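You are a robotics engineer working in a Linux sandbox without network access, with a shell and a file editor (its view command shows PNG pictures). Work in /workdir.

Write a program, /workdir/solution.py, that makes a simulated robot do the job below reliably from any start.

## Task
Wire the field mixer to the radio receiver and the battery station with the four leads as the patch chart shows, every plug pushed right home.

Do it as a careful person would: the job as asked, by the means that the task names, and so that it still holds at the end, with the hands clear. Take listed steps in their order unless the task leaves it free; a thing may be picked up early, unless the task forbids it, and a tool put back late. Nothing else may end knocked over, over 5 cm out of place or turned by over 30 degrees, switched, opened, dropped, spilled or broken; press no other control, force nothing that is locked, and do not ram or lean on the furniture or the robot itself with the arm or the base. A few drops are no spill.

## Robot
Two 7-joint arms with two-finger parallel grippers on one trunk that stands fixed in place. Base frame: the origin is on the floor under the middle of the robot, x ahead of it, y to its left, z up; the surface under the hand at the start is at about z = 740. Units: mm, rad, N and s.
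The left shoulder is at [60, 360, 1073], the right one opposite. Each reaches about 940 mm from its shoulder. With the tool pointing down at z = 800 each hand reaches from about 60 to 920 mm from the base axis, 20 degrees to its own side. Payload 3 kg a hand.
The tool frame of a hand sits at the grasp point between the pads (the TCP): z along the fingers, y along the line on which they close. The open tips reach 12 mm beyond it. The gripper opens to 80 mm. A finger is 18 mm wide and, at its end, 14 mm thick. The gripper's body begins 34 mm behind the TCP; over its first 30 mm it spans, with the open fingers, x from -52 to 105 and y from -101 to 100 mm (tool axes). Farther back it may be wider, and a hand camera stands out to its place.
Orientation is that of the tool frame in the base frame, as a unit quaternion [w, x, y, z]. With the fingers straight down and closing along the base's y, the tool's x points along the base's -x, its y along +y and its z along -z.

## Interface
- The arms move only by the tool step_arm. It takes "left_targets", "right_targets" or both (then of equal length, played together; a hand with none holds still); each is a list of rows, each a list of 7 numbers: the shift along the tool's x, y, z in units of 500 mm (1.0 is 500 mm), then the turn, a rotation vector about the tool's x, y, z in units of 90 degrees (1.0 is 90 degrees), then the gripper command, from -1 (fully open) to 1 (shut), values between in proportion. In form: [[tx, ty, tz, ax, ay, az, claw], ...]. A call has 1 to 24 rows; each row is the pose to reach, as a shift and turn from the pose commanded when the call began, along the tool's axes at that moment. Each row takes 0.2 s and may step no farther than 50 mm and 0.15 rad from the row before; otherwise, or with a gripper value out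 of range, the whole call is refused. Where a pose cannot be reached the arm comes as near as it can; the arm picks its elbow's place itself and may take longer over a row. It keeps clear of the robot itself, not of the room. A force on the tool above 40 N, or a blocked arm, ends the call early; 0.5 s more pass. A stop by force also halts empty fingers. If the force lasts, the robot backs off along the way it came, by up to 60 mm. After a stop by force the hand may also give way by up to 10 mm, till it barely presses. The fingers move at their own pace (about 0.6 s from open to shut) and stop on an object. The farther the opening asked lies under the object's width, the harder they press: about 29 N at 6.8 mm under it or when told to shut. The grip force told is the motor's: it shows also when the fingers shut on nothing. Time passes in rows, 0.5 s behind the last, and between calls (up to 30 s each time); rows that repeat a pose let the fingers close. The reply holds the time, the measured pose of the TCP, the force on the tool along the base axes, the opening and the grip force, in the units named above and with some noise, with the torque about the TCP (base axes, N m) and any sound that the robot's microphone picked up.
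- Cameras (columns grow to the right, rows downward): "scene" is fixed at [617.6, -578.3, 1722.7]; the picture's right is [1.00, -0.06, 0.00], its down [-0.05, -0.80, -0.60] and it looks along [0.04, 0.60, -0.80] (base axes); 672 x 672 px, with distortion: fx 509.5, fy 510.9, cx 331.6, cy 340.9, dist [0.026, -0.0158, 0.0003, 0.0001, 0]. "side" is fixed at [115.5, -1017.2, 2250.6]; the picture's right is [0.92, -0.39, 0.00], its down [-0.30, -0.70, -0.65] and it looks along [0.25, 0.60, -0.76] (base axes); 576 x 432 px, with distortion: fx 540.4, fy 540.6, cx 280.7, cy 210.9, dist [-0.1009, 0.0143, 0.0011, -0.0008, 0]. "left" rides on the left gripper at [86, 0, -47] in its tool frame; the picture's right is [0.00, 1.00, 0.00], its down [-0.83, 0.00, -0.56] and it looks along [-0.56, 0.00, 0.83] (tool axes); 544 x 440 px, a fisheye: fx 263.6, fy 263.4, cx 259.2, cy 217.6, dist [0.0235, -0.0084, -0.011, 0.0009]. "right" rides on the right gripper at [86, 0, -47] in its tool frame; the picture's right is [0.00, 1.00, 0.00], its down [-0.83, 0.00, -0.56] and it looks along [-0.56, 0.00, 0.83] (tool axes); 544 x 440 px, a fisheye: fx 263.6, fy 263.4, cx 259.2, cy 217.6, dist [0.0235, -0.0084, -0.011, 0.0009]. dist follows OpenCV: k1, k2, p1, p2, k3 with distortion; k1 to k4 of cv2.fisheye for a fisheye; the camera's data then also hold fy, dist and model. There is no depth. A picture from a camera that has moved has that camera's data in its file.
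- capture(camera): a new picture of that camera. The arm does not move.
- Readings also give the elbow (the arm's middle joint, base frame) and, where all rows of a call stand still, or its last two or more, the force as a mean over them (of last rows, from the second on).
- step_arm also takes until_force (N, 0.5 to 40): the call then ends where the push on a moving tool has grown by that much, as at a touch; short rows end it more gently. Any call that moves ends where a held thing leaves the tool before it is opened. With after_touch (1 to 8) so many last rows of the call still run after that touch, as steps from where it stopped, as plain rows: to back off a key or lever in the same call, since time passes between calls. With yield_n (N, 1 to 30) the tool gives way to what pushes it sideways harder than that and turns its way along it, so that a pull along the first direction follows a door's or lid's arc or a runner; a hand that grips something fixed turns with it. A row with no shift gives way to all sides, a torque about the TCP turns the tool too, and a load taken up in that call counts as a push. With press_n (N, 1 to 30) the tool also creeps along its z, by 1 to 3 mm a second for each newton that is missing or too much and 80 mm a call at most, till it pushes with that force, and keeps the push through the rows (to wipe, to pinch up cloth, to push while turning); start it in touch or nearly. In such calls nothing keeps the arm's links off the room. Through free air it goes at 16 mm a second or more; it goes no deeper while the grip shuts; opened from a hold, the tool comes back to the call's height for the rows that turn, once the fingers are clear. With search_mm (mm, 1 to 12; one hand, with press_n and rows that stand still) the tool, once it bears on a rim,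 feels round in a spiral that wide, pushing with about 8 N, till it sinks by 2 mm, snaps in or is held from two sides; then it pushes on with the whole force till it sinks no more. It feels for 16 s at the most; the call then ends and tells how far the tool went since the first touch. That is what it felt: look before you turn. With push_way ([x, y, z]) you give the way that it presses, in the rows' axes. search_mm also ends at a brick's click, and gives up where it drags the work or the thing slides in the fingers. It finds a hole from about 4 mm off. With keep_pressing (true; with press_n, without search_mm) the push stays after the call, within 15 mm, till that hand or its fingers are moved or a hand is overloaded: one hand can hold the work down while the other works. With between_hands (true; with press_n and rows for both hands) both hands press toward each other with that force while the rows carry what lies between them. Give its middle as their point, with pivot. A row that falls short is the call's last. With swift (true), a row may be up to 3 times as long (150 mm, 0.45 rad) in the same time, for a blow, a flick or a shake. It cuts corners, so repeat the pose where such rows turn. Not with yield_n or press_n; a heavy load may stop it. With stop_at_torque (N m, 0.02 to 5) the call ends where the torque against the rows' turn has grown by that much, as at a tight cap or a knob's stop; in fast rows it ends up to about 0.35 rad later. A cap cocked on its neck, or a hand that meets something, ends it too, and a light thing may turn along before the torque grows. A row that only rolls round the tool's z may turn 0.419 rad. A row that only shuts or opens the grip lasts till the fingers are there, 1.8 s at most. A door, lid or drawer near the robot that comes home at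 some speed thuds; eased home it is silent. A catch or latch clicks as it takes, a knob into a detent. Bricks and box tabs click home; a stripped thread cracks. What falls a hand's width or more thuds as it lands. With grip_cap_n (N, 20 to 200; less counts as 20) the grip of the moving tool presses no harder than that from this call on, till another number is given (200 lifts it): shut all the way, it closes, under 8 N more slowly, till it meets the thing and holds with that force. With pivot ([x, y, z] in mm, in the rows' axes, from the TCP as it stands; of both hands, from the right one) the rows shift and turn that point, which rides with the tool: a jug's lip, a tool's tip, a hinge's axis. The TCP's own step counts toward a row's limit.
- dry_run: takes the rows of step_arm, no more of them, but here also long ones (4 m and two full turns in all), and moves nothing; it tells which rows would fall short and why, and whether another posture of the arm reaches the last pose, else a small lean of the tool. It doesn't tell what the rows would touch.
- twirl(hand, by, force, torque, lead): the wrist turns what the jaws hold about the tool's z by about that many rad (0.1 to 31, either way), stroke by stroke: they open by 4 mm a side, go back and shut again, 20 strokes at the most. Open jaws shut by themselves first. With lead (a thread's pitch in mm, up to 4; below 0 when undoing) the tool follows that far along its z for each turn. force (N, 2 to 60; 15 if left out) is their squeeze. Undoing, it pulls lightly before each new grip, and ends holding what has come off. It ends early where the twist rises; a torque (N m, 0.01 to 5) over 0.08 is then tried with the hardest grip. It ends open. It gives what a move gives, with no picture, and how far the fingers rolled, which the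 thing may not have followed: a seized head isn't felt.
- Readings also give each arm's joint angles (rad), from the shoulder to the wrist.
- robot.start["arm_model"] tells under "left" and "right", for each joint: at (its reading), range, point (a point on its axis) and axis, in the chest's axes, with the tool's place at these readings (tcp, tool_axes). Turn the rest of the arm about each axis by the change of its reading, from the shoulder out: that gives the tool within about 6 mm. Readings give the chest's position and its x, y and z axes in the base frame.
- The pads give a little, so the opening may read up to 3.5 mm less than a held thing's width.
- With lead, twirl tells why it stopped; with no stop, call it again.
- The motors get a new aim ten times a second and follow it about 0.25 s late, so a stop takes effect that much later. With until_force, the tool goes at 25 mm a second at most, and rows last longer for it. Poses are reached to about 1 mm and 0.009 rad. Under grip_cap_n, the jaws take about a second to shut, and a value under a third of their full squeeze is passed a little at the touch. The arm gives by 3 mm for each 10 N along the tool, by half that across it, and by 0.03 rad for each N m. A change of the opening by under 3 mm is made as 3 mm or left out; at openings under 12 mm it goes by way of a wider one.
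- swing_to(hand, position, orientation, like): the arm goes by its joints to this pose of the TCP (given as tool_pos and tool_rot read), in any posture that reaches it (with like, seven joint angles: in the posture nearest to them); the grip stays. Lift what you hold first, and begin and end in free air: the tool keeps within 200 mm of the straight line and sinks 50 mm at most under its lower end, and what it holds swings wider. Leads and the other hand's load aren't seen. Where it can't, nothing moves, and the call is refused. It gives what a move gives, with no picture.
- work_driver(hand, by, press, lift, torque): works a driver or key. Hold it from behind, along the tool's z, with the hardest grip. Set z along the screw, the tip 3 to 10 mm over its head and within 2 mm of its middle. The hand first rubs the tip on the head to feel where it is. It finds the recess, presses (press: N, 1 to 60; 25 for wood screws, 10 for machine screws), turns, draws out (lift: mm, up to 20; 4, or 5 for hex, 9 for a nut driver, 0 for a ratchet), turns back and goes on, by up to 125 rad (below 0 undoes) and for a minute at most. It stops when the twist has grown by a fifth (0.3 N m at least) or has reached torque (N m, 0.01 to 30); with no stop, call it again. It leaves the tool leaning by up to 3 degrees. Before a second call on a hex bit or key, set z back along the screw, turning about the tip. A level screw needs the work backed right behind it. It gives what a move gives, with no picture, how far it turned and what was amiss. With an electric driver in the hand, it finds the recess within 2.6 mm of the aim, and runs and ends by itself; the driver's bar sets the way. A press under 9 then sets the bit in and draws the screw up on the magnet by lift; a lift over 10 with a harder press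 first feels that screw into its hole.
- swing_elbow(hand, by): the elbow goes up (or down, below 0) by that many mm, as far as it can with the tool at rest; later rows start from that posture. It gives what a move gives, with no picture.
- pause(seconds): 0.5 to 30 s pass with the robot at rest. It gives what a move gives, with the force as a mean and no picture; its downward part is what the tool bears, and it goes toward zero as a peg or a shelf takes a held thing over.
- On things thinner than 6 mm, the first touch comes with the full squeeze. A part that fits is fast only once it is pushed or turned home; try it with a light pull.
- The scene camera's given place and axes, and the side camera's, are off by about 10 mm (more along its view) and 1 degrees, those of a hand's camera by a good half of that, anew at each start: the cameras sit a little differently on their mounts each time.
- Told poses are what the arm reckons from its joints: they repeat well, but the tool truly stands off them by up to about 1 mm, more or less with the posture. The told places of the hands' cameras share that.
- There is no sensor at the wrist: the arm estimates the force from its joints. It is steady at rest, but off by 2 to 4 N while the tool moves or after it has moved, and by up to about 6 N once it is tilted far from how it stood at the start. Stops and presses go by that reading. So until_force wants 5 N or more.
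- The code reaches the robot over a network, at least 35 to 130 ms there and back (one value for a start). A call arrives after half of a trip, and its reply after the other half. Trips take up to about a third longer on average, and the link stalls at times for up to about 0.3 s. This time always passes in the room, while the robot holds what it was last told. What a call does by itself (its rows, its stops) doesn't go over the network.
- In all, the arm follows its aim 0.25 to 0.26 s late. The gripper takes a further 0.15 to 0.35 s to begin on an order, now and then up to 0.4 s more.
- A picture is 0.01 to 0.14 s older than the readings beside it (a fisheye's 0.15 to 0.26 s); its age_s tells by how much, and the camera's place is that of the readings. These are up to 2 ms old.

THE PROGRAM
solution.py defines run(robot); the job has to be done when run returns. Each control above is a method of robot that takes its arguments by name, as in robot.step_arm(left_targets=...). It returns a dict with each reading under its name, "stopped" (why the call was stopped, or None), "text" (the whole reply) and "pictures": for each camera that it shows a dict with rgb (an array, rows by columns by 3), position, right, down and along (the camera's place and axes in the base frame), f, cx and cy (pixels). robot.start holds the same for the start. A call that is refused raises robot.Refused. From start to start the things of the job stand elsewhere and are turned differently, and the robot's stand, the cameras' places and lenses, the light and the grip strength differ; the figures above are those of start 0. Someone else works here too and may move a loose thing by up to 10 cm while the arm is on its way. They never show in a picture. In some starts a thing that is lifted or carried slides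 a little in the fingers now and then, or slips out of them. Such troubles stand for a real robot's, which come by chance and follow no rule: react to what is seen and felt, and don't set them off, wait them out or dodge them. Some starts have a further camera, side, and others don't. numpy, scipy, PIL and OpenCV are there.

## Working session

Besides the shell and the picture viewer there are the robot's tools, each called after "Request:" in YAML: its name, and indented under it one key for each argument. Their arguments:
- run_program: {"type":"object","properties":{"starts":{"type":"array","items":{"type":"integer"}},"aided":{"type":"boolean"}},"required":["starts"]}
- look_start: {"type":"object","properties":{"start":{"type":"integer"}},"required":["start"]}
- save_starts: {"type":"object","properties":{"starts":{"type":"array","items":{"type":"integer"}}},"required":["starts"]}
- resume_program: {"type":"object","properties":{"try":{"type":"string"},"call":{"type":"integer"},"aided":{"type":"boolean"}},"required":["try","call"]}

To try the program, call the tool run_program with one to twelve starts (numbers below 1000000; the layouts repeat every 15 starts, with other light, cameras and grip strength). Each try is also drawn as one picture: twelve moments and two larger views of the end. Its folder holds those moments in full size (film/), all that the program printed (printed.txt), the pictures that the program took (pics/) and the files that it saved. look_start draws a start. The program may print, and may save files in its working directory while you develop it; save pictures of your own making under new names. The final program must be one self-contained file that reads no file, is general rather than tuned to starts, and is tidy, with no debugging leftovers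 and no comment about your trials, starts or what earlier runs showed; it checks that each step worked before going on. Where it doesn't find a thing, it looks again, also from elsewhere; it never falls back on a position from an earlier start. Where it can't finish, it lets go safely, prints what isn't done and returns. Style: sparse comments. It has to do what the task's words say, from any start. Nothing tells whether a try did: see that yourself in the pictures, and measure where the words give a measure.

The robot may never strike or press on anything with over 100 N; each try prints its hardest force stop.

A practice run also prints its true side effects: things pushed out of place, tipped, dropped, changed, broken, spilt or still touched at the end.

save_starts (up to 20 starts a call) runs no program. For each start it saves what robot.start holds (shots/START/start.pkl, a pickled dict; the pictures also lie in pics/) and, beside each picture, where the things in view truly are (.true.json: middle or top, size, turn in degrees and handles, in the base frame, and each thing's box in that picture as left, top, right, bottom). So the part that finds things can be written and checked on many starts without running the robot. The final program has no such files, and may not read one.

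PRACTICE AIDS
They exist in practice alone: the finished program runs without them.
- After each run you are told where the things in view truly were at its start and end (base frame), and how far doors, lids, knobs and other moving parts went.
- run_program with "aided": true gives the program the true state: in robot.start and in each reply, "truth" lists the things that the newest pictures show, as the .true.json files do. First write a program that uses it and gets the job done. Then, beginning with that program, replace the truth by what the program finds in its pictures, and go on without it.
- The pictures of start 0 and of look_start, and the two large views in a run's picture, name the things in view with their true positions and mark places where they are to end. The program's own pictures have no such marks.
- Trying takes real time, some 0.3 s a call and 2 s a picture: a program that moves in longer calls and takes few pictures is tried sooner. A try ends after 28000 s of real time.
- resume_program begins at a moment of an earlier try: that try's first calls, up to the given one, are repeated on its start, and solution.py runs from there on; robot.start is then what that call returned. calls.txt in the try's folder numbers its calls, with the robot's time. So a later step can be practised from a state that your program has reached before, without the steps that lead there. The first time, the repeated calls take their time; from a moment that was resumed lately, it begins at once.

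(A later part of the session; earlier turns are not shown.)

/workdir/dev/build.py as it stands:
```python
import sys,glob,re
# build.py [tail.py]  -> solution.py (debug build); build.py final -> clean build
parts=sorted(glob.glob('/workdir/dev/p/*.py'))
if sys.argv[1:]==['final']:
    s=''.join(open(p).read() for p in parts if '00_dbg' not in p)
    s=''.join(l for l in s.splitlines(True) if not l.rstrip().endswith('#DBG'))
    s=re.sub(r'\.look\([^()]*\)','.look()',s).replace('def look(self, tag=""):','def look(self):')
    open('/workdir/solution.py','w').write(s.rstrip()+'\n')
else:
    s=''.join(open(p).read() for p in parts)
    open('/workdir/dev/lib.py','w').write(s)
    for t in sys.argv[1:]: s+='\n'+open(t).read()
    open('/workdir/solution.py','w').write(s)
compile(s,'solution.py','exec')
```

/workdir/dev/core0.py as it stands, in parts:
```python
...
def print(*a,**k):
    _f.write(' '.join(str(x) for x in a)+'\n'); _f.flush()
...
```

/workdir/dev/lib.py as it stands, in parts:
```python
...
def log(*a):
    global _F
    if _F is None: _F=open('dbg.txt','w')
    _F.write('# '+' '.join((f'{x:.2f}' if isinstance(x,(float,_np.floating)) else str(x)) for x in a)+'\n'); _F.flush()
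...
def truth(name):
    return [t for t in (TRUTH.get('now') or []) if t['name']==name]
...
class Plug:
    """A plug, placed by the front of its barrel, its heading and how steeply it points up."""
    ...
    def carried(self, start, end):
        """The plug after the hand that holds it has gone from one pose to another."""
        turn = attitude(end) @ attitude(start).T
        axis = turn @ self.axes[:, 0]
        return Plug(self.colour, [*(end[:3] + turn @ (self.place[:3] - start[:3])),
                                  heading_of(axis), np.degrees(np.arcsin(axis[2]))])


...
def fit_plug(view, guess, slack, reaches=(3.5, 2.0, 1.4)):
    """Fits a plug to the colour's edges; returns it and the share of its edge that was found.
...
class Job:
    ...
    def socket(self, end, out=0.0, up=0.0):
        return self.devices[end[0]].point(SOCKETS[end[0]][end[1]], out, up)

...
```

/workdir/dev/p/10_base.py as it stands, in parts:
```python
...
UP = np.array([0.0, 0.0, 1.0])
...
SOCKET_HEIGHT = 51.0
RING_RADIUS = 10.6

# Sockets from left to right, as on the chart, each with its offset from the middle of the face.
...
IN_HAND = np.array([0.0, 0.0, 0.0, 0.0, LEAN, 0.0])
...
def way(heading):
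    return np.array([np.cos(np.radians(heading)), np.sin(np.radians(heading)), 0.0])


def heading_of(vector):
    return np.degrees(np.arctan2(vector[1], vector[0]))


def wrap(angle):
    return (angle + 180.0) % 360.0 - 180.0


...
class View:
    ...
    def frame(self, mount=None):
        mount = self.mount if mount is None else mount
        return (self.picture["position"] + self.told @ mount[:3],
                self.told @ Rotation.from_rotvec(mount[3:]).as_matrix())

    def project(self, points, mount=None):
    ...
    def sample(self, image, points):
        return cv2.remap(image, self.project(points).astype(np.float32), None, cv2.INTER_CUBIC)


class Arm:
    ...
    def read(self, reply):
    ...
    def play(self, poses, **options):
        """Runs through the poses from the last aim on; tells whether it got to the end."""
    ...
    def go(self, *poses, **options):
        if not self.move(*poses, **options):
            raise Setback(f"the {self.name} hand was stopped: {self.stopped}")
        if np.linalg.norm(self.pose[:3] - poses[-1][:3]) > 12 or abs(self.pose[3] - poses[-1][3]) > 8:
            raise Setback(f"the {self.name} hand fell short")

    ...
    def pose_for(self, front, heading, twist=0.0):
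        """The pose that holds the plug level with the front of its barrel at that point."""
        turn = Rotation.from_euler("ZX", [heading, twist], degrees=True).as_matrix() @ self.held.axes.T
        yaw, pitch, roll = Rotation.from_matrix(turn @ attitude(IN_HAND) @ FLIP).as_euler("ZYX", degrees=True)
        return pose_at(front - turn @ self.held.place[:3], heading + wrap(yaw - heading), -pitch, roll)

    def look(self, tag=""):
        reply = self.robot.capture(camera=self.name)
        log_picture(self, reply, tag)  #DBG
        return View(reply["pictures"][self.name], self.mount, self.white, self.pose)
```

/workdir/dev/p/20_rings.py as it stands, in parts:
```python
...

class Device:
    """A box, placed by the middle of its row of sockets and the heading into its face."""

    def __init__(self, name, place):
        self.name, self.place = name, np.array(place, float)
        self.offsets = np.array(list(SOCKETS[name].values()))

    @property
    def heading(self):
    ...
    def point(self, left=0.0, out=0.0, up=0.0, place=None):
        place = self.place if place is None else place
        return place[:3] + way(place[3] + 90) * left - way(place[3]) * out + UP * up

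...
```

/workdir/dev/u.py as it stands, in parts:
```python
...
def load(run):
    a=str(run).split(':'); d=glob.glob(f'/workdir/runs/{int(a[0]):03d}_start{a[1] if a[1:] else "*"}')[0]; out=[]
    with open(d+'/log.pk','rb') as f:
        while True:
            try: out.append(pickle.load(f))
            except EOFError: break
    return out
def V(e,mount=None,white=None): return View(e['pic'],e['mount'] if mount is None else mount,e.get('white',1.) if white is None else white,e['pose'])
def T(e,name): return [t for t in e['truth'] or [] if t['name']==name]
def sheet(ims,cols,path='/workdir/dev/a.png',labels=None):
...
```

View /workdir/dev/a.png

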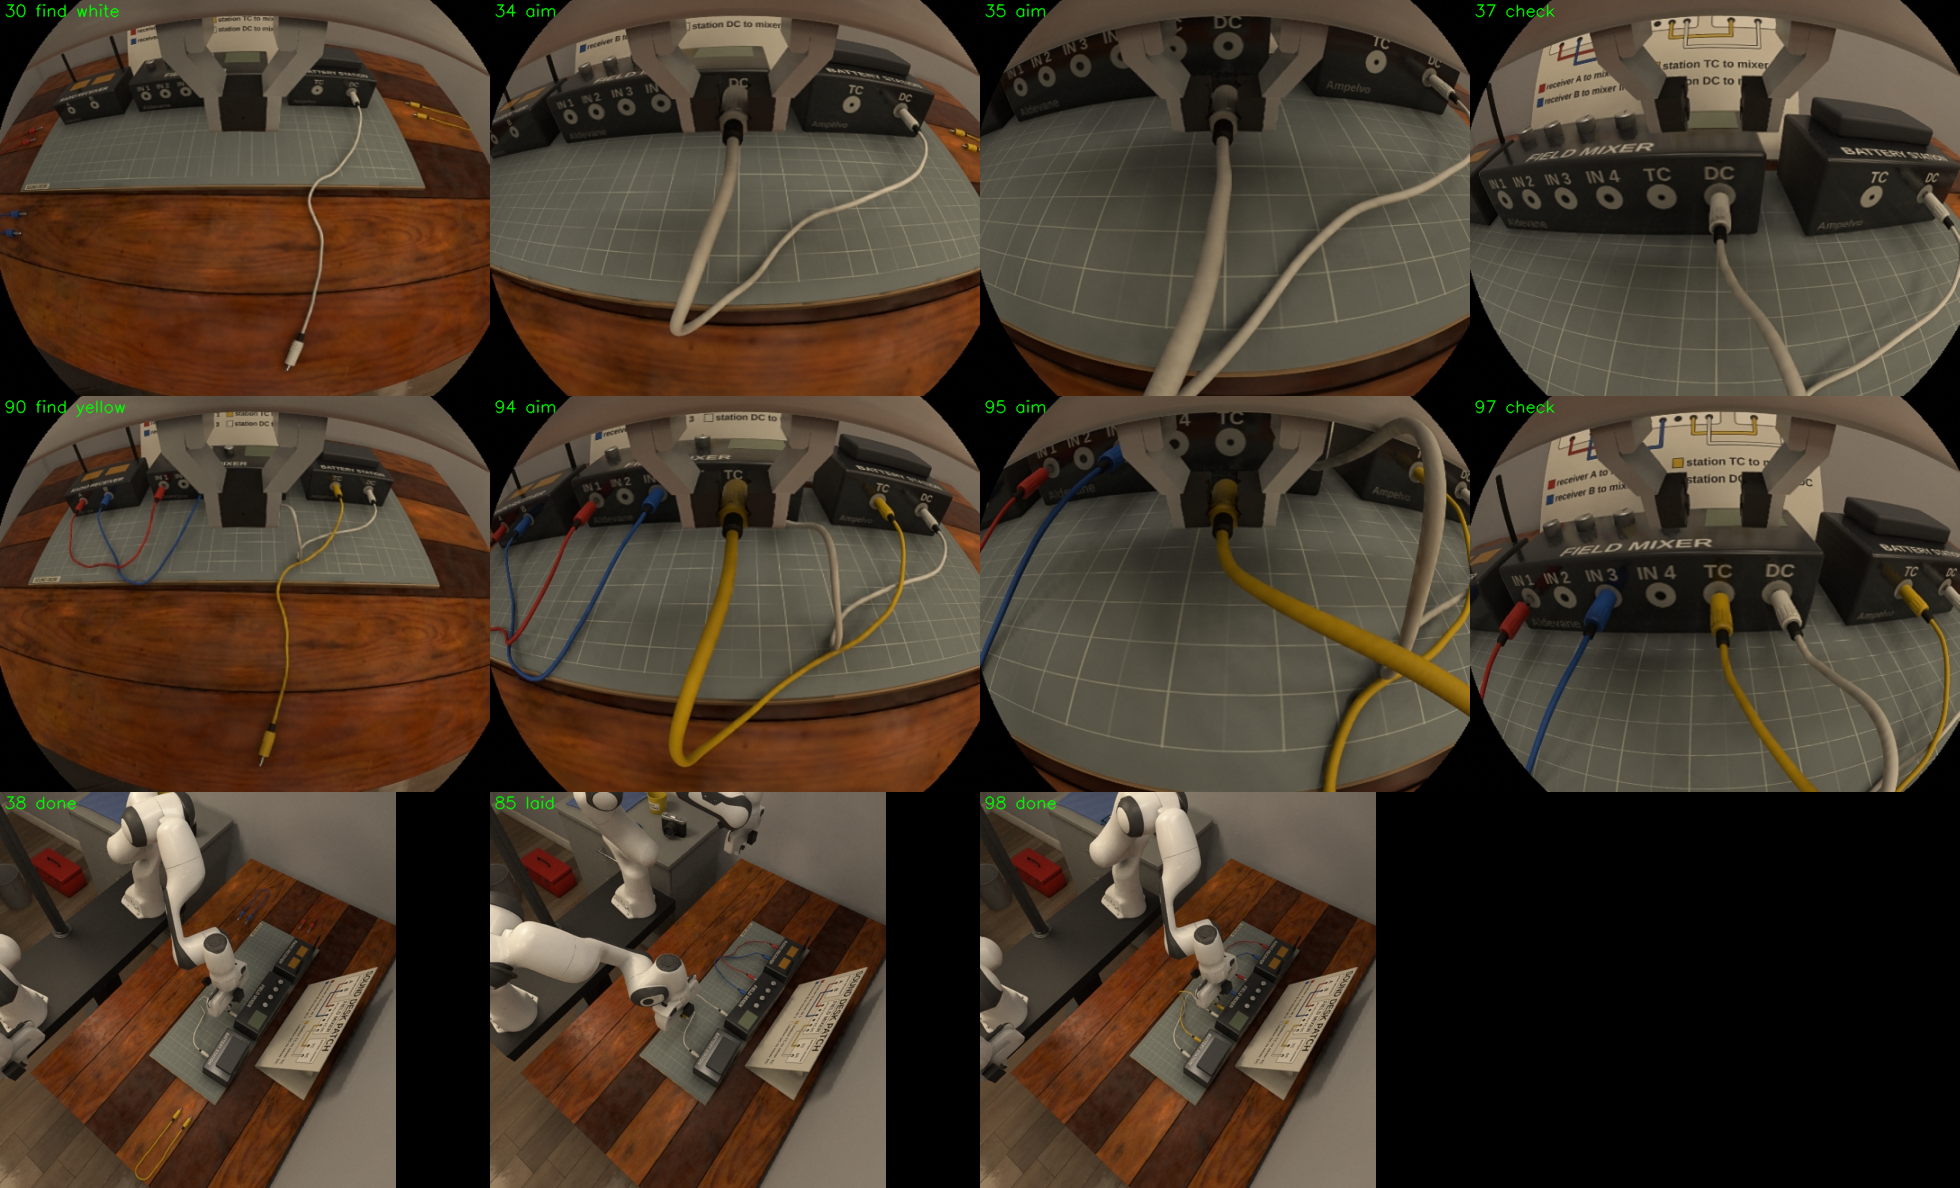

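```bash
cd /workdir; sed -n '72,76p;503,509p' runs/011_start19/dbg.txt | cut -c1-140; sed -n '40,48p' runs/011_start19/calls.txt; sed -n '83,106p' runs/011_start19/dbg.txt | cut -c1-170;  sed -n '536,541p' runs/011_start19/dbg.txt | cut -c1-220
```

```text
t 92.8 r [592.1  -46.9  899.6    0.48   8.15  -0.26] e[ 0.15 -1.51  1.01] F[ 0.9  2.2 -1.7] op 10.6 
t 94.6 r [592.1  -84.7  855.7    0.48   8.15  -0.26] e[-0.37 -1.81  0.86] F[-0.4  1.3  0. ] op 10.6 
# pic 24 laid scene
# [{'name': 'white plug', 'centre': [598.0, -85.0, 848.0], 'size': [12.0, 12.0, 50.0], 'yaw': 162.0, 'tilt': 90, 'foot_top_z': [842.0, 854.0
t 96.0 r [596.   -83.7  854.7    1.26   6.31   0.05] e[-0.48 -0.22  0.54] F[ 0.1  2.  -0.5] op 10.6 
# pic 84 over scene
# [{'name': 'yellow plug', 'centre': [446.0, 152.0, 1233.0], 'size': [12.0, 12.0, 54.0], 'yaw': 66.0, 'tilt': 91, 'foot_top_z': [1227.0, 123
t 610.2 r [594.9   22.6  898.3    1.95   7.8    0.1 ] e[-1.69 -0.29 -0.31] F[ 0.7  2.7 -1.6] op 10.6 ['stops so far: 1, the hardest at 40 N'
t 611.9 r [595.8  -14.   854.2    1.95   7.8    0.1 ] e[-1.87  0.6  -0.66] F[-0.3  1.6 -0.1] op 10.6 ['stops so far: 1, the hardest at 40 N'
# pic 85 laid scene
# [{'name': 'yellow plug', 'centre': [604.0, -14.0, 847.0], 'size': [12.0, 12.0, 54.0], 'yaw': 77.0, 'tilt': 90, 'foot_top_z': [840.0, 853.0
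t 613.3 r [594.4  -14.2  855.2    0.91   6.07   0.07] e[ 0.02 -0.44  0.56] F[ 1.2  1.7 -0.9] op 10.6 ['stops so far: 1, the hardest at 40 N'
40 57.6 s capture
41 60.8 s step_arm
42 60.9 s capture
43 67.1 s step_arm
44 67.2 s capture
45 69.1 s step_arm
46 70.0 s step_arm
47 72.0 s step_arm
48 72.8 s step_arm
# held [21.8   0.26 -7.41 -0.25  1.64] 0.74 10.60 [(array([-0.36, -0.09,  0.03]), 88)]
# hole [722.07 -81.05 791.58] [-0.  0.  0.] [261.24 391.26]
t 99.7 r [684.6  -81.8  799.4    0.81   6.31  -0.04] e[ 0.1   0.16 -0.2 ] F[ 0.   1.9 -2.1] op 10.6 
t 100.9 r [687.2  -82.5  799.2    0.92   6.31  -0.05] e[-0.3  -0.59 -0.4 ] F[ 0.6  1.  -2.2] op 10.6 
# pre [-0.3  -0.59 -0.4 ] [ 0.6  1.  -2.2]
t 102.6 r [692.   -81.7  799.7    0.92   6.31  -0.05] e[0.15 0.44 0.3 ] F[ 0.9  2.2 -1.2] op 10.6 ['stopped in row 6 (right hand): the force on the tool changed by as muc
# entered 1.49 stopped in row 6 (right hand): the force on the tool changed by as much as was asked; the commanded pose now lies on the row's line, as far along as the to
# pic 27 rim right
t 114.5 r [698.3  -84.2  803.9    1.51   5.04  -0.41] e[ 6.3 -2.5  4.2] F[-1.2  1.8 -2. ] op 10.6 ['the right tool went since the first touch: [4.5, -2.7, 4.2]', 'stopped
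# search 7.57 0, 1073.2]
chest axes: [[1.0, 0.0, 0.0], [0.0, 1.0, 0.0], [0.0, 0.0, 1.0]]
stopped in row 2 (right hand): it sank and bears again, or is held from two sides; the commanded pose is now the measured one
t 117.9 r [698.1  -83.8  803.5    0.94   5.96  -0.39] e[-2.01  0.29  0.1 ] F[-7.1 -1.   0.8] op 10.6 
# push 9.57 7.51 -7.11 False None
t 121.2 r [698.2  -83.8  803.5    0.93   5.96  -0.16] e[-3.91  0.26  0.1 ] F[-13.2  -1.1   2.4] op 10.6 
# push 11.57 7.61 -13.21 False None
t 124.6 r [699.2  -83.9  803.5    0.93   5.84  -0.28] e[-4.91  0.13  0.1 ] F[-18.8  -2.5   3.6] op 10.6 
# push 13.57 8.59 -18.83 False None
t 128.0 r [700.2  -84.1  803.4    0.82   5.84  -0.27] e[-5.91 -0.1  -0.  ] F[-18.7  -1.7   3. ] op 10.6 
# push 15.57 9.59 -18.72 False None
t 131.3 r [702.1  -84.3  802.9    0.82   5.84  -0.27] e[-6.01 -0.32 -0.5 ] F[-18.7  -3.5   2.3] op 10.6 
# push 17.57 11.49 -18.75 False None
t 132.4 r [705.5  -84.9  802.4    0.82   5.84  -0.27] e[-4.61 -0.95 -1.  ] F[-15.4  -2.1   0.4] op 10.6 
# end 14.88 -15.43
# push 19.93 14.01 -15.05 False None
t 648.1 r [705.5  -13.1  799.6    0.25   5.16  -0.36] e[-6.09  1.91 -0.58] F[-16.4   3.4   0.2] op 10.6 ['stops so far: 1, the hardest at 40 N']
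# push 21.93 15.81 -16.36 False None
t 649.3 r [710.8  -12.6  799.5    0.36   5.39  -0.25] e[-2.79  2.38 -0.68] F[-9.2  7.9 -1. ] op 10.6 ['heard: snap', 'stops so far: 1, the hardest at 40 N']
# end 21.15 -9.11
# pic 88 home right
```

```bash
cd /workdir; awk '$2>90 && $2<103' runs/011_start19/calls.txt; awk '$2>609 && $2<622' runs/011_start19/calls.txt; sed -n '510,517p' runs/011_start19/dbg.txt | cut -c1-140; sed -n '492,496p' runs/011_start19/dbg.txt | cut -c1-140
cat > dev/t_x.py <<'EOF'
def run(robot):
    log(sorted(robot.start.keys()))
    job=Job(robot); arm=job.right
    arm.mount[:]=[-2.73,3.08,5.41,*np.radians([-0.9,0.3,-0.25])]
    dev=Device("station",[721.55,-46.11,791.58,0.84]); job.devices['station']=dev
    arm.width=0; arm.held=Plug('white',[21.85,0,-7.3,0,1.8]); kind=arm.held.kind
    end=('station','DC'); hole=job.socket(end); inward=way(dev.heading)
    at=lambda d,t=0.: arm.pose_for(hole+inward*(d-kind.pin),dev.heading,t)
    depth=lambda:(arm.held.carried(IN_HAND,arm.pose).place[:3]-hole)@inward+kind.pin
    arm.go(at(-20),step=20); arm.go(at(-3),settle=3); arm.look('pre')
    arm.aim=arm.pose
    for goal in np.arange(-1,kind.pin+12,1.5):
        rows=[at(goal-1.5+1.5*(k+1)/12,10*np.sin(np.pi*(k+1)/3)/0.866) for k in range(12)]
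        arm.play(rows+rows[-1:]*2)
        log('push',goal,depth(),arm.force,'snap' in arm.text,arm.stopped)
        if 'snap' in arm.text or arm.stopped: break
    arm.look('home'); log(truth('white plug')[:1],[ (t['name'],t['centre'],t['yaw']) for t in TRUTH['now'] if 'station' in t['name']])
EOF
python dev/build.py dev/t_x.py
```

```text
58 92.8 s step_arm
59 94.6 s step_arm
60 94.6 s capture
61 96.0 s step_arm
62 96.0 s capture
63 98.0 s step_arm
64 98.1 s capture
65 99.7 s step_arm
66 100.9 s step_arm
67 102.6 s step_arm
68 102.7 s capture
317 610.2 s step_arm
318 611.9 s step_arm
319 612.0 s capture
320 613.3 s step_arm
321 613.4 s capture
322 615.4 s step_arm
323 615.4 s capture
324 617.1 s step_arm
325 618.2 s step_arm
326 621.3 s step_arm
# pic 86 aim right
# dev [721.56 -46.06 791.58   0.84] []
# held [22.02  0.48 -7.57 -0.13  1.86] 0.59 10.60 [(array([-1.14, -0.46,  0.09]), 89)]
t 615.4 r [635.6  -13.3  789.6    0.94   6.19  -0.4 ] e[ 0.29 -0.45 -0.26] F[1.  1.6 0.5] op 10.6 ['stops so far: 1, the hardest at 40 N']
# pic 87 aim right
# dev [726.42 -50.44 791.71   0.66] [np.float64(35.0)]
# held [22.69  0.52 -7.36  0.85  2.56] 0.65 10.60 [(array([-2.05, -0.12,  0.65]), 89)]
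# hole [726.02 -15.44 791.72] [ 0.   -0.    0.01] [256.84 392.37]
t 590.3 r [ 749.9  -299.    754.     89.28    7.95   -0.11] e[-0.4  0.6 -0.6] F[0.6 1.8 0.4] op 10.6 ['stops so far: 1, the hardest at 40 N'
# held0 [21.51  0.   -8.12  0.    0.  ] 10.60
# pic 81 gripped right
# held [22.17  1.15 -7.33  0.9   2.33] 0.82 10.60 [(array([ 0.92, -1.18, -0.13]), 91)]
t 591.9 r [ 750.1  -299.7   799.4    89.27    8.03   -0.03] e[ 0.2 -0.7  0.4] F[ 1.3  1.8 -0.1] op 10.6 ['stops so far: 1, the hardest at 40
```

Request:
resume_program:
  try: "runs/011_start19"
  call: 63
  aided: true

```text
start 19: the program crashed; ended at 100 s after 4 calls; force stops 0; side effects: wr white lead a is still touched; picture: runs/012_start19/film.png
truly, at the start (base frame, mm): red lead middle [701.0, 829.0, 743.0]; red plug middle [688.0, 697.0, 747.0], turned 2.0 degrees; red plug middle [730.0, 700.0, 747.0], turned 2.0 degrees; blue lead middle [448.0, 704.0, 743.0]; blue plug middle [436.0, 571.0, 747.0], turned 2.0 degrees; blue plug middle [478.0, 574.0, 747.0], turned 2.0 degrees; yellow lead middle [772.0, -414.0, 743.0]; yellow plug middle [751.0, -291.0, 746.0], turned -179.0 degrees; yellow plug middle [793.0, -291.0, 746.0], turned -179.0 degrees; white lead middle [668.0, -407.0, 743.0]; white plug middle [642.0, -287.0, 746.0], turned -177.0 degrees; white plug middle [684.0, -285.0, 746.0], turned -177.0 degrees; battery station middle [771.0, -45.0, 797.0], turned -89.0 degrees; radio receiver middle [762.0, 460.0, 826.0], turned -89.0 degrees; work board middle [682.0, 203.0, 745.0], turned -89.0 degrees
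truly, at the end (base frame, mm): red lead middle [701.0, 829.0, 743.0]; red plug middle [688.0, 697.0, 747.0], turned 2.0 degrees; red plug middle [730.0, 700.0, 747.0], turned 2.0 degrees; blue lead middle [448.0, 704.0, 743.0]; blue plug middle [436.0, 571.0, 747.0], turned 2.0 degrees; blue plug middle [478.0, 574.0, 747.0], turned 2.0 degrees; yellow lead middle [772.0, -414.0, 743.0]; yellow plug middle [751.0, -291.0, 746.0], turned -179.0 degrees; yellow plug middle [793.0, -291.0, 746.0], turned -179.0 degrees; white lead middle [504.0, -7.0, 756.0]; white plug middle [693.0, -82.0, 792.0], turned 172.0 degrees; white plug middle [304.0, 60.0, 746.0], turned -111.0 degrees; battery station middle [771.0, -45.0, 797.0], turned -89.0 degrees; work board middle [682.0, 203.0, 745.0], turned -89.0 degrees; field mixer middle [767.0, 205.0, 793.0], turned -89.0 degrees; patch chart middle [963.0, 212.0, 873.0], turned -90.0 degrees
Traceback (most recent call last):
  File "solution.py", line 763, in run
    arm.play(rows+rows[-1:]*2)
    ~~~~~~~~^^^^^^^^^^^^^^^^^^
  File "solution.py", line 151, in play
    reply = self.robot.step_arm(**{self.name + "_targets": np.array(rows).tolist()}, **options)
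Refused: row 1 steps farther than a row can; nothing moved
```

```bash
cd /workdir; sed -i 's/10\*np.sin/8*np.sin/' dev/t_x.py; python dev/build.py dev/t_x.py; grep -m1 '^#' runs/012_start19/dbg.txt
```

```text
# ['arm_model', 'chest axes', 'chest position', 'left_elbow', 'left_ft_force', 'left_gripper_force', 'left_joint angles', 'left_mean force', 'left_opening', 'left_tool_pos', 'left_tool_rot', 'left_torque', 'pictures', "right joints allow a turn about the tool's z of", 'right_elbow', 'right_ft_force', 'right_gripper_force', 'right_joint angles', 'right_mean force', 'right_opening', 'right_tool_pos', 'right_tool_rot', 'right_torque', 'stopped', 't', 'text', 'truth']
```

Request:
resume_program:
  try: "runs/011_start19"
  call: 63
  aided: true

```text
start 19: the program ran to its end; ended at 134 s after 14 calls; force stops 0; side effects: wr white lead a is still touched; picture: runs/013_start19/film.png
truly, at the start (base frame, mm): red lead middle [701.0, 829.0, 743.0]; red plug middle [688.0, 697.0, 747.0], turned 2.0 degrees; red plug middle [730.0, 700.0, 747.0], turned 2.0 degrees; blue lead middle [448.0, 704.0, 743.0]; blue plug middle [436.0, 571.0, 747.0], turned 2.0 degrees; blue plug middle [478.0, 574.0, 747.0], turned 2.0 degrees; yellow lead middle [772.0, -414.0, 743.0]; yellow plug middle [751.0, -291.0, 746.0], turned -179.0 degrees; yellow plug middle [793.0, -291.0, 746.0], turned -179.0 degrees; white lead middle [668.0, -407.0, 743.0]; white plug middle [642.0, -287.0, 746.0], turned -177.0 degrees; white plug middle [684.0, -285.0, 746.0], turned -177.0 degrees; battery station middle [771.0, -45.0, 797.0], turned -89.0 degrees; radio receiver middle [762.0, 460.0, 826.0], turned -89.0 degrees; work board middle [682.0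, 203.0, 745.0], turned -89.0 degrees
truly, at the end (base frame, mm): red lead middle [701.0, 829.0, 743.0]; red plug middle [688.0, 697.0, 747.0], turned 2.0 degrees; red plug middle [730.0, 700.0, 747.0], turned 2.0 degrees; blue lead middle [448.0, 704.0, 743.0]; blue plug middle [436.0, 571.0, 747.0], turned 2.0 degrees; blue plug middle [478.0, 574.0, 747.0], turned 2.0 degrees; yellow lead middle [772.0, -414.0, 743.0]; yellow plug middle [751.0, -291.0, 746.0], turned -179.0 degrees; yellow plug middle [793.0, -291.0, 746.0], turned -179.0 degrees; white lead middle [515.0, -12.0, 757.0]; white plug middle [707.0, -81.0, 791.0], turned -166.0 degrees; white plug middle [313.0, 52.0, 746.0], turned -112.0 degrees; battery station middle [771.0, -45.0, 797.0], turned -89.0 degrees; work board middle [682.0, 203.0, 745.0], turned -89.0 degrees; field mixer middle [767.0, 205.0, 793.0], turned -89.0 degrees; patch chart middle [963.0, 212.0, 873.0], turned -90.0 degrees
```

```bash
cd /workdir; grep '^#' runs/013_start19/dbg.txt | cut -c1-300 | tail -n +2; grep '^t' runs/013_start19/dbg.txt | cut -c1-120 | tail -12
```

```text
# pic 0 pre right
# push -1.00 -0.90 [ 0.6  2.  -1.3] False None
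# push 0.50 0.73 [ 0.1  1.3 -1. ] False None
# push 2.00 1.89 [-2.3 -1.6 -0.2] False None
# push 3.50 3.29 [-2.4 -0.5 -0.8] False None
# push 5.00 4.38 [-4.6  0.8  0. ] False None
# push 6.50 5.59 [-1.9 -0.6  0.9] False None
# push 8.00 6.79 [-3.7  0.8 -0.1] False None
# push 9.50 7.81 [-7.3  1.3  0.9] False None
# push 11.00 9.11 [-6.7  0.4  0.1] False None
# push 12.50 12.30 [-5.1  0.6  0.5] True None
# pic 1 home right
# [{'name': 'white plug', 'centre': [707.0, -81.0, 791.0], 'size': [12.0, 12.0, 50.0], 'yaw': -167.0, 'tilt': 89, 'foot_top_z': [785.0, 797.0]}] [('battery station', [771.0, -45.0, 797.0], -89.0)]
t 99.0 r [670.1  -81.9  799.3    0.35   6.31  -0.13] e[-0.36 -0.04 -0.26] F[-0.1  1.  -1. ] op 10.6 
t 100.3 r [687.8  -82.   799.5    0.92   6.31  -0.05] e[ 0.34 -0.39 -0.06] F[ 0.3  2.3 -1.6] op 10.6 
t 103.8 r [689.6  -81.4  799.7    0.92   5.84  -0.05] e[0.14 0.18 0.14] F[ 0.6  2.  -1.3] op 10.6 
t 107.1 r [691.2  -81.3  799.4    0.91   6.07   0.07] e[ 0.24  0.26 -0.16] F[ 0.1  1.3 -1. ] op 10.6 
t 110.5 r [692.4  -81.5  799.3    0.81   5.84  -0.16] e[-0.06  0.04 -0.26] F[-2.3 -1.6 -0.2] op 10.6 
t 113.8 r [693.8  -81.5  799.2    1.02   5.85   0.18] e[-0.16  0.02 -0.36] F[-2.4 -0.5 -0.8] op 10.6 
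t 117.1 r [694.9  -81.4  799.4    0.92   5.73  -0.05] e[-0.56  0.1  -0.16] F[-4.6  0.8  0. ] op 10.6 
t 120.5 r [696.1  -81.5  799.4    0.68   5.85   0.08] e[-0.86 -0.03 -0.16] F[-1.9 -0.6  0.9] op 10.6 
t 123.8 r [697.3  -81.7  799.5    1.14   5.85   0.06] e[-1.16 -0.25 -0.06] F[-3.7  0.8 -0.1] op 10.6 
t 127.2 r [698.3  -81.3  799.4    1.04   5.96  -0.17] e[-1.66  0.13 -0.16] F[-7.3  1.3  0.9] op 10.6 
t 130.6 r [699.6  -81.2  799.3    0.93   5.96  -0.28] e[-1.86  0.21 -0.26] F[-6.7  0.4  0.1] op 10.6 
t 133.9 r [702.8  -81.   799.4    0.93   5.84  -0.16] e[-0.16  0.39 -0.16] F[-5.1  0.6  0.5] op 10.6 ['heard: snap']
```

```bash
cd /workdir/dev; cp p/20_rings.py old_rings.py; python - <<'EOF'
s=open('p/20_rings.py').read()
head=s[:s.index('class Device:')]
new='''def ring_scores(patch, pitch):
    """How much each point looks like the middle of a pale ring, by the upper half, which no plug hides."""
    margin = int(13 / pitch)
    padded = np.pad(cv2.GaussianBlur(patch, (0, 0), 0.6 / pitch), margin, mode="edge")

    def shifted(radius, angle):
        i, j = np.round(way(angle)[:2] * radius / pitch).astype(int) + margin
        return padded[j:j + patch.shape[0], i:i + patch.shape[1]]

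    pairs = [(shifted(RING_RADIUS - 1.7, angle), shifted(RING_RADIUS + 1.7, angle)) for angle in range(-20, 201, 20)]
    return np.sort([(inner - outer) / (inner + outer + 0.1) for inner, outer in pairs], 0)[1:5].mean(0)


def find_ring(view, guess, across, reach):
    """The pixel at the middle of the socket's pale ring near the guess, or None."""
    pitch, margin = 0.35, 42
    half = int(reach / pitch) + margin
    grid = np.arange(-half, half + 1) * pitch
    patch = view.sample(view.gray, guess + grid[None, :, None] * across + grid[:, None, None] * UP)
    _, score, _, (i, j) = cv2.minMaxLoc(ring_scores(patch, pitch)[margin:-margin, margin:-margin])
    if score < RING_SCORE:
        return None
    centre = np.array([grid[i + margin], grid[j + margin]])
    spokes = np.array([way(angle)[:2] for angle in np.arange(0, 360, 7.5)])
    radii = np.arange(8.2, 13.01, 0.1)
    patch = cv2.GaussianBlur(patch, (0, 0), 1)
    for _ in range(2):
        points = (centre + spokes[:, None] * radii[None, :, None]) / pitch + half
        fall = np.maximum(-np.diff(ndimage.map_coordinates(patch, [points[..., 1], points[..., 0]], order=1)), 0)
        sharp = fall.max(1) > 0.5 * np.median(fall.max(1))
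        fall = np.maximum(fall - 0.4 * fall.max(1, keepdims=True), 0)
        edge = fall @ (radii[1:] - 0.05) / (fall.sum(1) + 1e-9)
        fit = least_squares(lambda x: (spokes @ x[:2] + x[2] - edge) * sharp, [0, 0, RING_RADIUS],
                            loss="cauchy", f_scale=0.12)
        centre = centre + fit.x[:2]
    find_ring.dbg = score, np.mean(sharp & (np.abs(fit.fun) < 0.3)), fit.x[2]  #DBG
    if np.mean(sharp & (np.abs(fit.fun) < 0.3)) < 0.55:
        return None
    return view.project(guess + centre[0] * across + centre[1] * UP)


def ring_spots(view, height):
    """Everything that looks like a ring at socket height, as rows of x, y and a score."""
    pitch, eye, spots = 0.7, view.frame()[0], []
    ys, zs = eye[1] + np.arange(-420, 420, pitch), height + np.arange(-32, 32, pitch)
    for x in eye[0] + np.arange(160, 560, 24):
        scores = ring_scores(view.sample(view.gray, np.stack(np.broadcast_arrays(x, ys[None], zs[:, None]), -1)), pitch)
        for j, i in np.argwhere((scores > RING_SCORE) & (scores == ndimage.maximum_filter(scores, 15))):
            ray = np.array([x, ys[i], zs[j]]) - eye
            spot = eye + ray * (height - eye[2]) / ray[2]
            if abs(spot[0] - x) < 18:
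                spots.append([*spot[:2], scores[j, i]])
    kept = []
    for spot in sorted(spots, key=lambda s: -s[2]):
        if all(np.hypot(spot[0] - k[0], spot[1] - k[1]) > 12 for k in kept):
            kept.append(spot)
    return np.array(kept).reshape(-1, 3)


'''
open('p/20_rings.py','w').write(new+s[len(head):])
b=open('p/10_base.py').read()
b=b.replace("RING_RADIUS = 10.6\n","RING_RADIUS, RING_SCORE = 10.6, 0.12\n")
open('p/10_base.py','w').write(b)
EOF
python build.py; cat > x.py <<'EOF'
from u import *
import time
for r in ['10:16','10:18','10:20','10:24','10:27','10:29','11']:
    L=load(r); e=[e for e in L if e['tag'].startswith('panel')][0]
    v=V(e,white=105.); t=time.time(); s=ring_spots(v,791.)
    s=s[np.argsort(-s[:,1])]
    print(r,len(s),round(time.time()-t,2),' '.join(f'({a:.0f},{b:.0f}:{c:.2f})' for a,b,c in s))
L=load(11)
for i in (90,70,50,30):
    s=ring_spots(V(L[i]),791.); s=s[np.argsort(-s[:,1])]
    print(i,' '.join(f'({a:.0f},{b:.0f}:{c:.2f})' for a,b,c in s))
D={'mixer':[720.5,203,791,1],'receiver':[715,463.4,790.9,1.5],'station':[724,-48,791.6,.8]}
for i,e in enumerate(L):
    if e['tag'] in('check','aim'):
        v=V(e); out=[]
        for n,p in D.items():
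            d=Device(n,p)
            for u in d.offsets:
                if abs(wrap(heading_of(d.point(u)-v.frame()[0])))<55:
                    find_ring.dbg=None; px=find_ring(v,d.point(u),way(91),14)
                    out.append(f"{n[0]}{u:.0f}:"+('-' if find_ring.dbg is None else '%.2f/%.2f/%.1f'%find_ring.dbg+('' if px is not None else 'X')))
        print(i,e['tag'],' '.join(out))
EOF
python x.py
```

```text
10:16 14 0.58 (756,500:0.38) (751,428:0.37) (744,303:0.44) (742,262:0.45) (740,221:0.43) (770,214:0.12) (738,181:0.45) (736,141:0.41) (766,131:0.16) (733,101:0.42) (764,88:0.15) (727,-14:0.34) (756,-38:0.14) (722,-83:0.38)
10:18 15 0.57 (711,560:0.36) (710,493:0.32) (676,392:0.12) (710,373:0.40) (709,333:0.39) (709,294:0.41) (709,255:0.40) (708,215:0.40) (736,211:0.12) (707,175:0.37) (736,168:0.16) (707,59:0.37) (735,41:0.16) (704,-11:0.32) (662,-113:0.13)
10:20 15 0.48 (702,552:0.50) (698,484:0.46) (662,383:0.13) (694,363:0.49) (692,324:0.50) (691,285:0.51) (689,244:0.52) (688,205:0.49) (716,200:0.13) (686,165:0.50) (712,157:0.16) (681,49:0.51) (677,-20:0.48) (666,-115:0.16) (698,-121:0.14)
10:24 13 0.46 (759,519:0.44) (759,449:0.41) (764,326:0.50) (764,286:0.52) (798,252:0.14) (764,246:0.51) (766,206:0.51) (766,166:0.46) (767,126:0.47) (772,8:0.47) (804,-14:0.13) (775,-64:0.40) (808,-92:0.17)
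10:27 17 0.47 (691,587:0.34) (688,514:0.35) (656,406:0.12) (685,388:0.38) (683,346:0.39) (748,329:0.12) (682,306:0.40) (679,265:0.42) (679,225:0.42) (677,185:0.43) (704,179:0.13) (675,69:0.46) (702,50:0.16) (672,1:0.41) (698,-24:0.16) (605,-95:0.18) (636,-97:0.19)
10:29 13 0.47 (677,531:0.45) (679,464:0.49) (678,342:0.47) (675,302:0.49) (675,263:0.50) (675,223:0.48) (677,184:0.50) (674,145:0.49) (701,135:0.16) (676,31:0.53) (673,-36:0.46) (698,-63:0.15) (696,-119:0.12)
11 13 0.46 (699,501:0.43) (699,431:0.45) (701,310:0.46) (701,270:0.46) (704,231:0.46) (705,192:0.47) (704,154:0.48) (705,115:0.48) (669,98:0.13) (706,5:0.41) (707,-62:0.44) (734,-89:0.14) (616,-161:0.22)
90 (719,499:0.30) (720,428:0.29) (732,306:0.43) (729,266:0.24) (735,-16:0.40) (760,-26:0.13) (737,-86:0.38) (763,-101:0.15)
70 (716,497:0.40) (718,426:0.39) (722,180:0.48) (723,141:0.48) (726,100:0.38) (748,91:0.14) (727,-18:0.41) (753,-40:0.12) (732,-87:0.33) (759,-114:0.16)
50 (716,498:0.42) (717,427:0.38) (724,101:0.44) (751,93:0.15) (728,-18:0.43) (752,-34:0.13) (732,-86:0.36) (759,-108:0.16)
30 (715,499:0.37) (716,428:0.39) (718,303:0.46) (718,263:0.45) (718,223:0.40) (727,-17:0.44) (732,-87:0.38) (758,-100:0.15)
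25 aim m-20:0.27/0.88/11.1 m-60:0.31/0.92/10.9 m-100:0.34/0.92/10.9 s35:- s-35:0.24/0.48/12.1X
26 aim m-60:0.33/0.83/11.0 m-100:0.39/0.94/11.0 s35:- s-35:0.48/1.00/10.9
29 check s35:0.50/0.60/10.8 s-35:0.45/0.62/10.2
34 aim m100:0.47/1.00/10.6 m60:0.43/1.00/10.7 m20:0.50/0.94/10.6 m-20:0.46/0.92/10.6 m-60:- m-100:0.22/0.33/12.1X s35:0.54/0.92/10.3 s-35:0.44/0.69/10.1
35 aim m100:0.44/0.94/10.6 m60:0.49/1.00/10.7 m20:0.50/1.00/10.7 m-20:- m-60:- m-100:0.50/1.00/10.7 s35:0.55/0.90/10.2 s-35:0.34/0.69/10.1
37 check m60:0.44/0.85/10.9 m20:0.51/1.00/10.7 m-20:0.52/1.00/10.6 m-60:0.55/1.00/10.4 m-100:0.45/0.75/10.4 s35:0.52/0.69/9.9 s-35:0.34/0.54/9.9X
46 aim m100:0.55/0.98/10.6 m60:0.47/1.00/10.7 m20:0.50/0.94/10.5 m-20:0.50/0.96/10.5 m-60:0.47/0.92/10.4 m-100:0.30/0.71/10.6 r35:- r-35:-
47 aim m100:0.57/1.00/10.6 m60:0.56/1.00/10.7 m20:0.51/0.90/10.5 m-20:- r35:- r-35:0.51/1.00/10.7
49 check m100:0.55/0.90/10.6 m60:0.52/0.98/10.6 r35:0.56/1.00/10.7 r-35:0.49/0.73/10.6
54 aim m100:0.51/0.96/10.6 m60:- m20:- m-20:- m-60:0.54/0.98/10.4 m-100:0.48/0.75/10.5 r35:0.49/0.94/10.7 r-35:0.34/0.73/10.6 s35:0.52/0.56/9.9 s-35:0.32/0.60/10.2
55 aim m100:- m60:- m20:0.50/1.00/10.6 m-20:- m-60:0.16/0.75/10.5 m-100:0.32/0.77/10.5 r-35:0.23/0.71/10.6 s35:0.31/0.48/10.3X
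57 check m100:0.53/1.00/10.7 m60:0.54/1.00/10.7 m20:0.51/0.75/10.6 m-20:0.56/1.00/10.4 m-60:0.57/0.90/10.3 m-100:0.47/0.75/10.3
66 aim m100:0.49/0.94/10.5 m60:0.47/0.98/10.6 m20:0.29/0.71/10.6 m-20:0.47/0.58/10.4 r35:- r-35:0.50/0.75/10.6
67 aim m100:0.52/0.88/10.6 m60:0.50/0.81/10.6 r35:0.51/1.00/10.6 r-35:-
69 check r35:0.49/0.73/10.6 r-35:0.48/0.73/10.5
74 aim m100:- m60:- m20:0.50/0.73/10.5 m-20:0.54/1.00/10.5 m-60:0.48/0.96/10.4 m-100:0.32/0.75/10.5 r35:0.39/0.71/10.6 r-35:0.40/0.73/10.6 s35:0.45/0.58/9.9
75 aim m100:0.51/1.00/10.6 m60:- m20:- m-20:0.53/1.00/10.5 m-60:0.54/1.00/10.4 m-100:0.22/0.73/10.5 r35:0.25/0.75/10.6 r-35:0.26/0.75/10.6
77 check m100:0.51/0.75/9.8 m60:0.56/1.00/10.0 m20:0.47/0.71/10.1 m-20:0.52/0.98/10.3 m-60:0.53/0.96/10.5 r-35:0.37/0.71/10.5
86 aim m60:0.32/0.71/10.3 m20:0.19/0.60/10.5 m-20:0.40/0.85/10.5 m-60:0.41/0.88/10.5 m-100:0.30/0.69/10.7 s35:0.14/0.29/12.0X s-35:0.37/0.67/10.4
87 aim m20:- m-20:0.34/0.54/10.9X m-60:0.25/0.58/10.1 m-100:0.21/0.73/10.6 s35:0.50/1.00/10.6 s-35:-
89 check m-60:0.43/0.92/10.3 m-100:0.39/0.73/10.6 s35:0.48/0.75/10.1 s-35:0.43/0.71/9.9
94 aim m100:0.35/0.73/10.0 m60:0.43/0.88/10.1 m20:- m-20:- m-60:0.20/0.42/12.3X m-100:- r-35:0.26/0.62/10.4 s35:0.48/0.75/10.2 s-35:0.41/0.75/10.0
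95 aim m100:0.28/0.79/9.9 m60:0.48/1.00/10.0 m20:- m-20:- m-60:0.49/1.00/10.2 m-100:- s35:- s-35:0.30/0.73/9.9
97 check m100:0.40/0.88/9.7 m60:0.48/0.96/9.8 m20:0.45/0.73/9.9 m-20:0.53/0.96/9.9 m-60:0.49/0.79/9.9 m-100:0.48/0.75/10.0 s35:0.35/0.77/9.8
```

```bash
cd /workdir/dev; sed -i 's/RING_SCORE = 10.6, 0.12/RING_SCORE = 10.6, 0.2/' p/10_base.py; python build.py; cat > x.py <<'EOF'
from u import *
L=load(11)
# in-hand
sets={'white':[(21.85,-7.6,[20,21,25,26]),(21.93,-7.6,[32,33,34,35])],'blue':[(22.45,-6.6,[41,42,46,47]),(21.62,-6.6,[52,53,54,55])],'red':[(22.34,-6.6,[61,62,66,67]),(22.18,-6.9,[72,73,74,75])],'yellow':[(21.5,-7.6,[81,82,86,87]),(22,-7.6,[92,93,94,95])]}
ims=[];labs=[]
for c,ss in sets.items():
  for along,up,ids in ss:
    for i in ids:
        e=L[i]; v=V(e)
        g=Plug(c,[along,0,up,0,1.0])
        p,share=fit_plug(v,g.carried(IN_HAND,e['pose']),np.array([0.01,.7,1.5,1.0,4]))
        h=p.carried(e['pose'],IN_HAND)
        mid=p.point((p.kind.pin-40)/2)
        tr=[(np.array(t['centre'])-mid)@p.axes for t in T(e,c+' plug') if np.linalg.norm(t['centre']-mid)<30]
        print(i,e['tag'],c,h.place,round(share,2),'tip',h.point(p.kind.pin)[1:],tr)
        if i in ids[1::2]:
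            im=np.clip(v.rgb*200,0,255).astype(np.uint8); m=v.project(p.point(-20)); x0,y0=int(m[0])-45,int(m[1])-50
            im=cv2.resize(im[y0:y0+110,x0:x0+90],None,fx=3,fy=3,interpolation=cv2.INTER_CUBIC)
            for a,b,w in zip(*p.dbg):
                cv2.circle(im,tuple(((b-[x0,y0]+.5)*3).astype(int)),1,(0,255,0),-1)
                if w>.25: cv2.circle(im,tuple(((a-[x0,y0]+.5)*3).astype(int)),1,(255,0,255),-1)
            ims.append(im[::-1,::-1]); labs.append(i)
sheet(ims,8,labels=labs)
EOF
python x.py
```

```text
20 gripped white [21.84  0.14 -7.13 -0.61  1.74] 0.88 tip [ 0.03 -6.82] [array([-0.75, -0.08, -0.21])]
21 lifted white [21.85  0.37 -7.51 -0.46  1.62] 0.71 tip [ 0.28 -7.23] [array([-0.88, -0.97, -0.15])]
25 aim white [21.84  0.09 -7.37 -0.06  1.95] 0.74 tip [ 0.08 -7.03] [array([-0.62, -0.54,  0.38])]
26 aim white [21.85  0.26 -7.43 -0.24  1.65] 0.74 tip [ 0.22 -7.14] [array([-0.41, -0.08,  0.06])]
32 gripped white [21.95 -0.75 -8.73  0.15  1.28] 0.68 tip [-0.73 -8.5 ] [array([1.49, 0.78, 0.24])]
33 lifted white [21.95 -0.75 -8.59  0.28  1.38] 0.68 tip [-0.7  -8.35] [array([1.35, 0.64, 0.13])]
34 aim white [21.93 -0.98 -7.75 -0.24  0.7 ] 0.44 tip [-1.02 -7.62] [array([ 0.21,  1.03, -1.68])]
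35 aim white [21.94 -0.66 -8.11 -0.15  0.77] 0.5 tip [-0.68 -7.98] [array([-0.27,  0.71, -1.4 ])]
41 gripped blue [22.46  0.46 -6.98  0.    0.35] 0.76 tip [ 0.46 -6.79] [array([ 1.36, -0.74, -0.2 ])]
42 lifted blue [22.45  0.91 -6.85  0.23  0.29] 0.59 tip [ 1.03 -6.7 ] [array([ 1.09, -0.85,  0.17])]
46 aim blue [22.45 -0.8  -6.56  0.01  0.45] 0.74 tip [-0.79 -6.32] [array([-0.12,  0.47, -0.13])]
47 aim blue [22.45 -0.82 -6.36 -0.16  0.64] 0.65 tip [-0.9  -6.03] [array([ 0.33,  0.26, -1.32])]
52 gripped blue [21.63 -0.03 -7.15 -0.    0.08] 0.79 tip [-0.04 -7.1 ] [array([ 1.23, -0.98, -0.08])]
53 lifted blue [21.63  0.54 -6.95 -0.09  0.46] 0.74 tip [ 0.49 -6.71] [array([ 0.78, -1.39,  0.06])]
54 aim blue [21.61 -0.73 -6.05 -0.14  0.75] 0.68 tip [-0.8  -5.65] [array([ 0.1 ,  0.07, -1.07])]
55 aim blue [21.61 -0.67 -5.94 -0.34  0.84] 0.71 tip [-0.84 -5.5 ] [array([ 0.54,  0.29, -1.39])]
61 gripped red [22.33  0.58 -6.23  0.19  1.6 ] 0.74 tip [ 0.68 -5.39] [array([ 0.08, -0.61, -0.47])]
62 lifted red [22.33  0.55 -6.32  0.11  1.54] 0.85 tip [ 0.61 -5.52] [array([ 0.66, -0.82, -0.5 ])]
66 aim red [22.33 -0.87 -6.09 -0.19  1.51] 0.71 tip [-0.97 -5.29] [array([-0.88,  0.3 , -0.42])]
67 aim red [22.33 -0.46 -6.05  0.1   1.3 ] 0.71 tip [-0.41 -5.37] [array([-0.04, -0.48, -0.55])]
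72 gripped red [22.18  0.55 -7.06  0.1   0.62] 0.71 tip [ 0.6  -6.73] [array([ 1.45, -0.46, -0.23])]
73 lifted red [22.18  0.32 -6.75 -0.13  0.61] 0.68 tip [ 0.25 -6.43] [array([ 1.97, -0.59, -0.24])]
74 aim red [22.17 -1.01 -6.62 -0.57  0.23] 0.56 tip [-1.31 -6.5 ] [array([ 1.19,  0.57, -1.26])]
75 aim red [22.17 -1.01 -6.66 -0.42  0.2 ] 0.56 tip [-1.23 -6.56] [array([ 0.98,  0.68, -1.14])]
81 gripped yellow [21.49  0.84 -7.12  0.4   2.09] 0.71 tip [ 0.93 -6.61] [array([-0.51, -0.73, -0.38])]
82 lifted yellow [21.49  0.87 -7.3   0.06  1.57] 0.82 tip [ 0.88 -6.91] [array([-0.8 , -0.65,  0.27])]
86 aim yellow [21.5   0.52 -7.43  0.1   1.68] 0.56 tip [ 0.55 -7.02] [array([-0.63, -0.43, -0.11])]
87 aim yellow [21.49  0.14 -7.01  0.23  1.78] 0.71 tip [ 0.2  -6.57] [array([-0.85,  0.15,  0.07])]
92 gripped yellow [22.01 -0.69 -8.12  0.12  0.41] 0.56 tip [-0.66 -8.02] [array([1.98, 1.27, 0.12])]
93 lifted yellow [22.    0.23 -7.77  0.99  1.24] 0.5 tip [ 0.47 -7.47] [array([ 1.61, -0.  ,  0.13])]
94 aim yellow [22.   -0.68 -7.38  0.07  0.26] 0.44 tip [-0.66 -7.32] [array([ 1.43,  0.52, -0.73])]
95 aim yellow [21.99 -0.61 -7.13 -0.12  0.53] 0.41 tip [-0.64 -7.  ] [array([ 0.99,  0.6 , -1.74])]
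```

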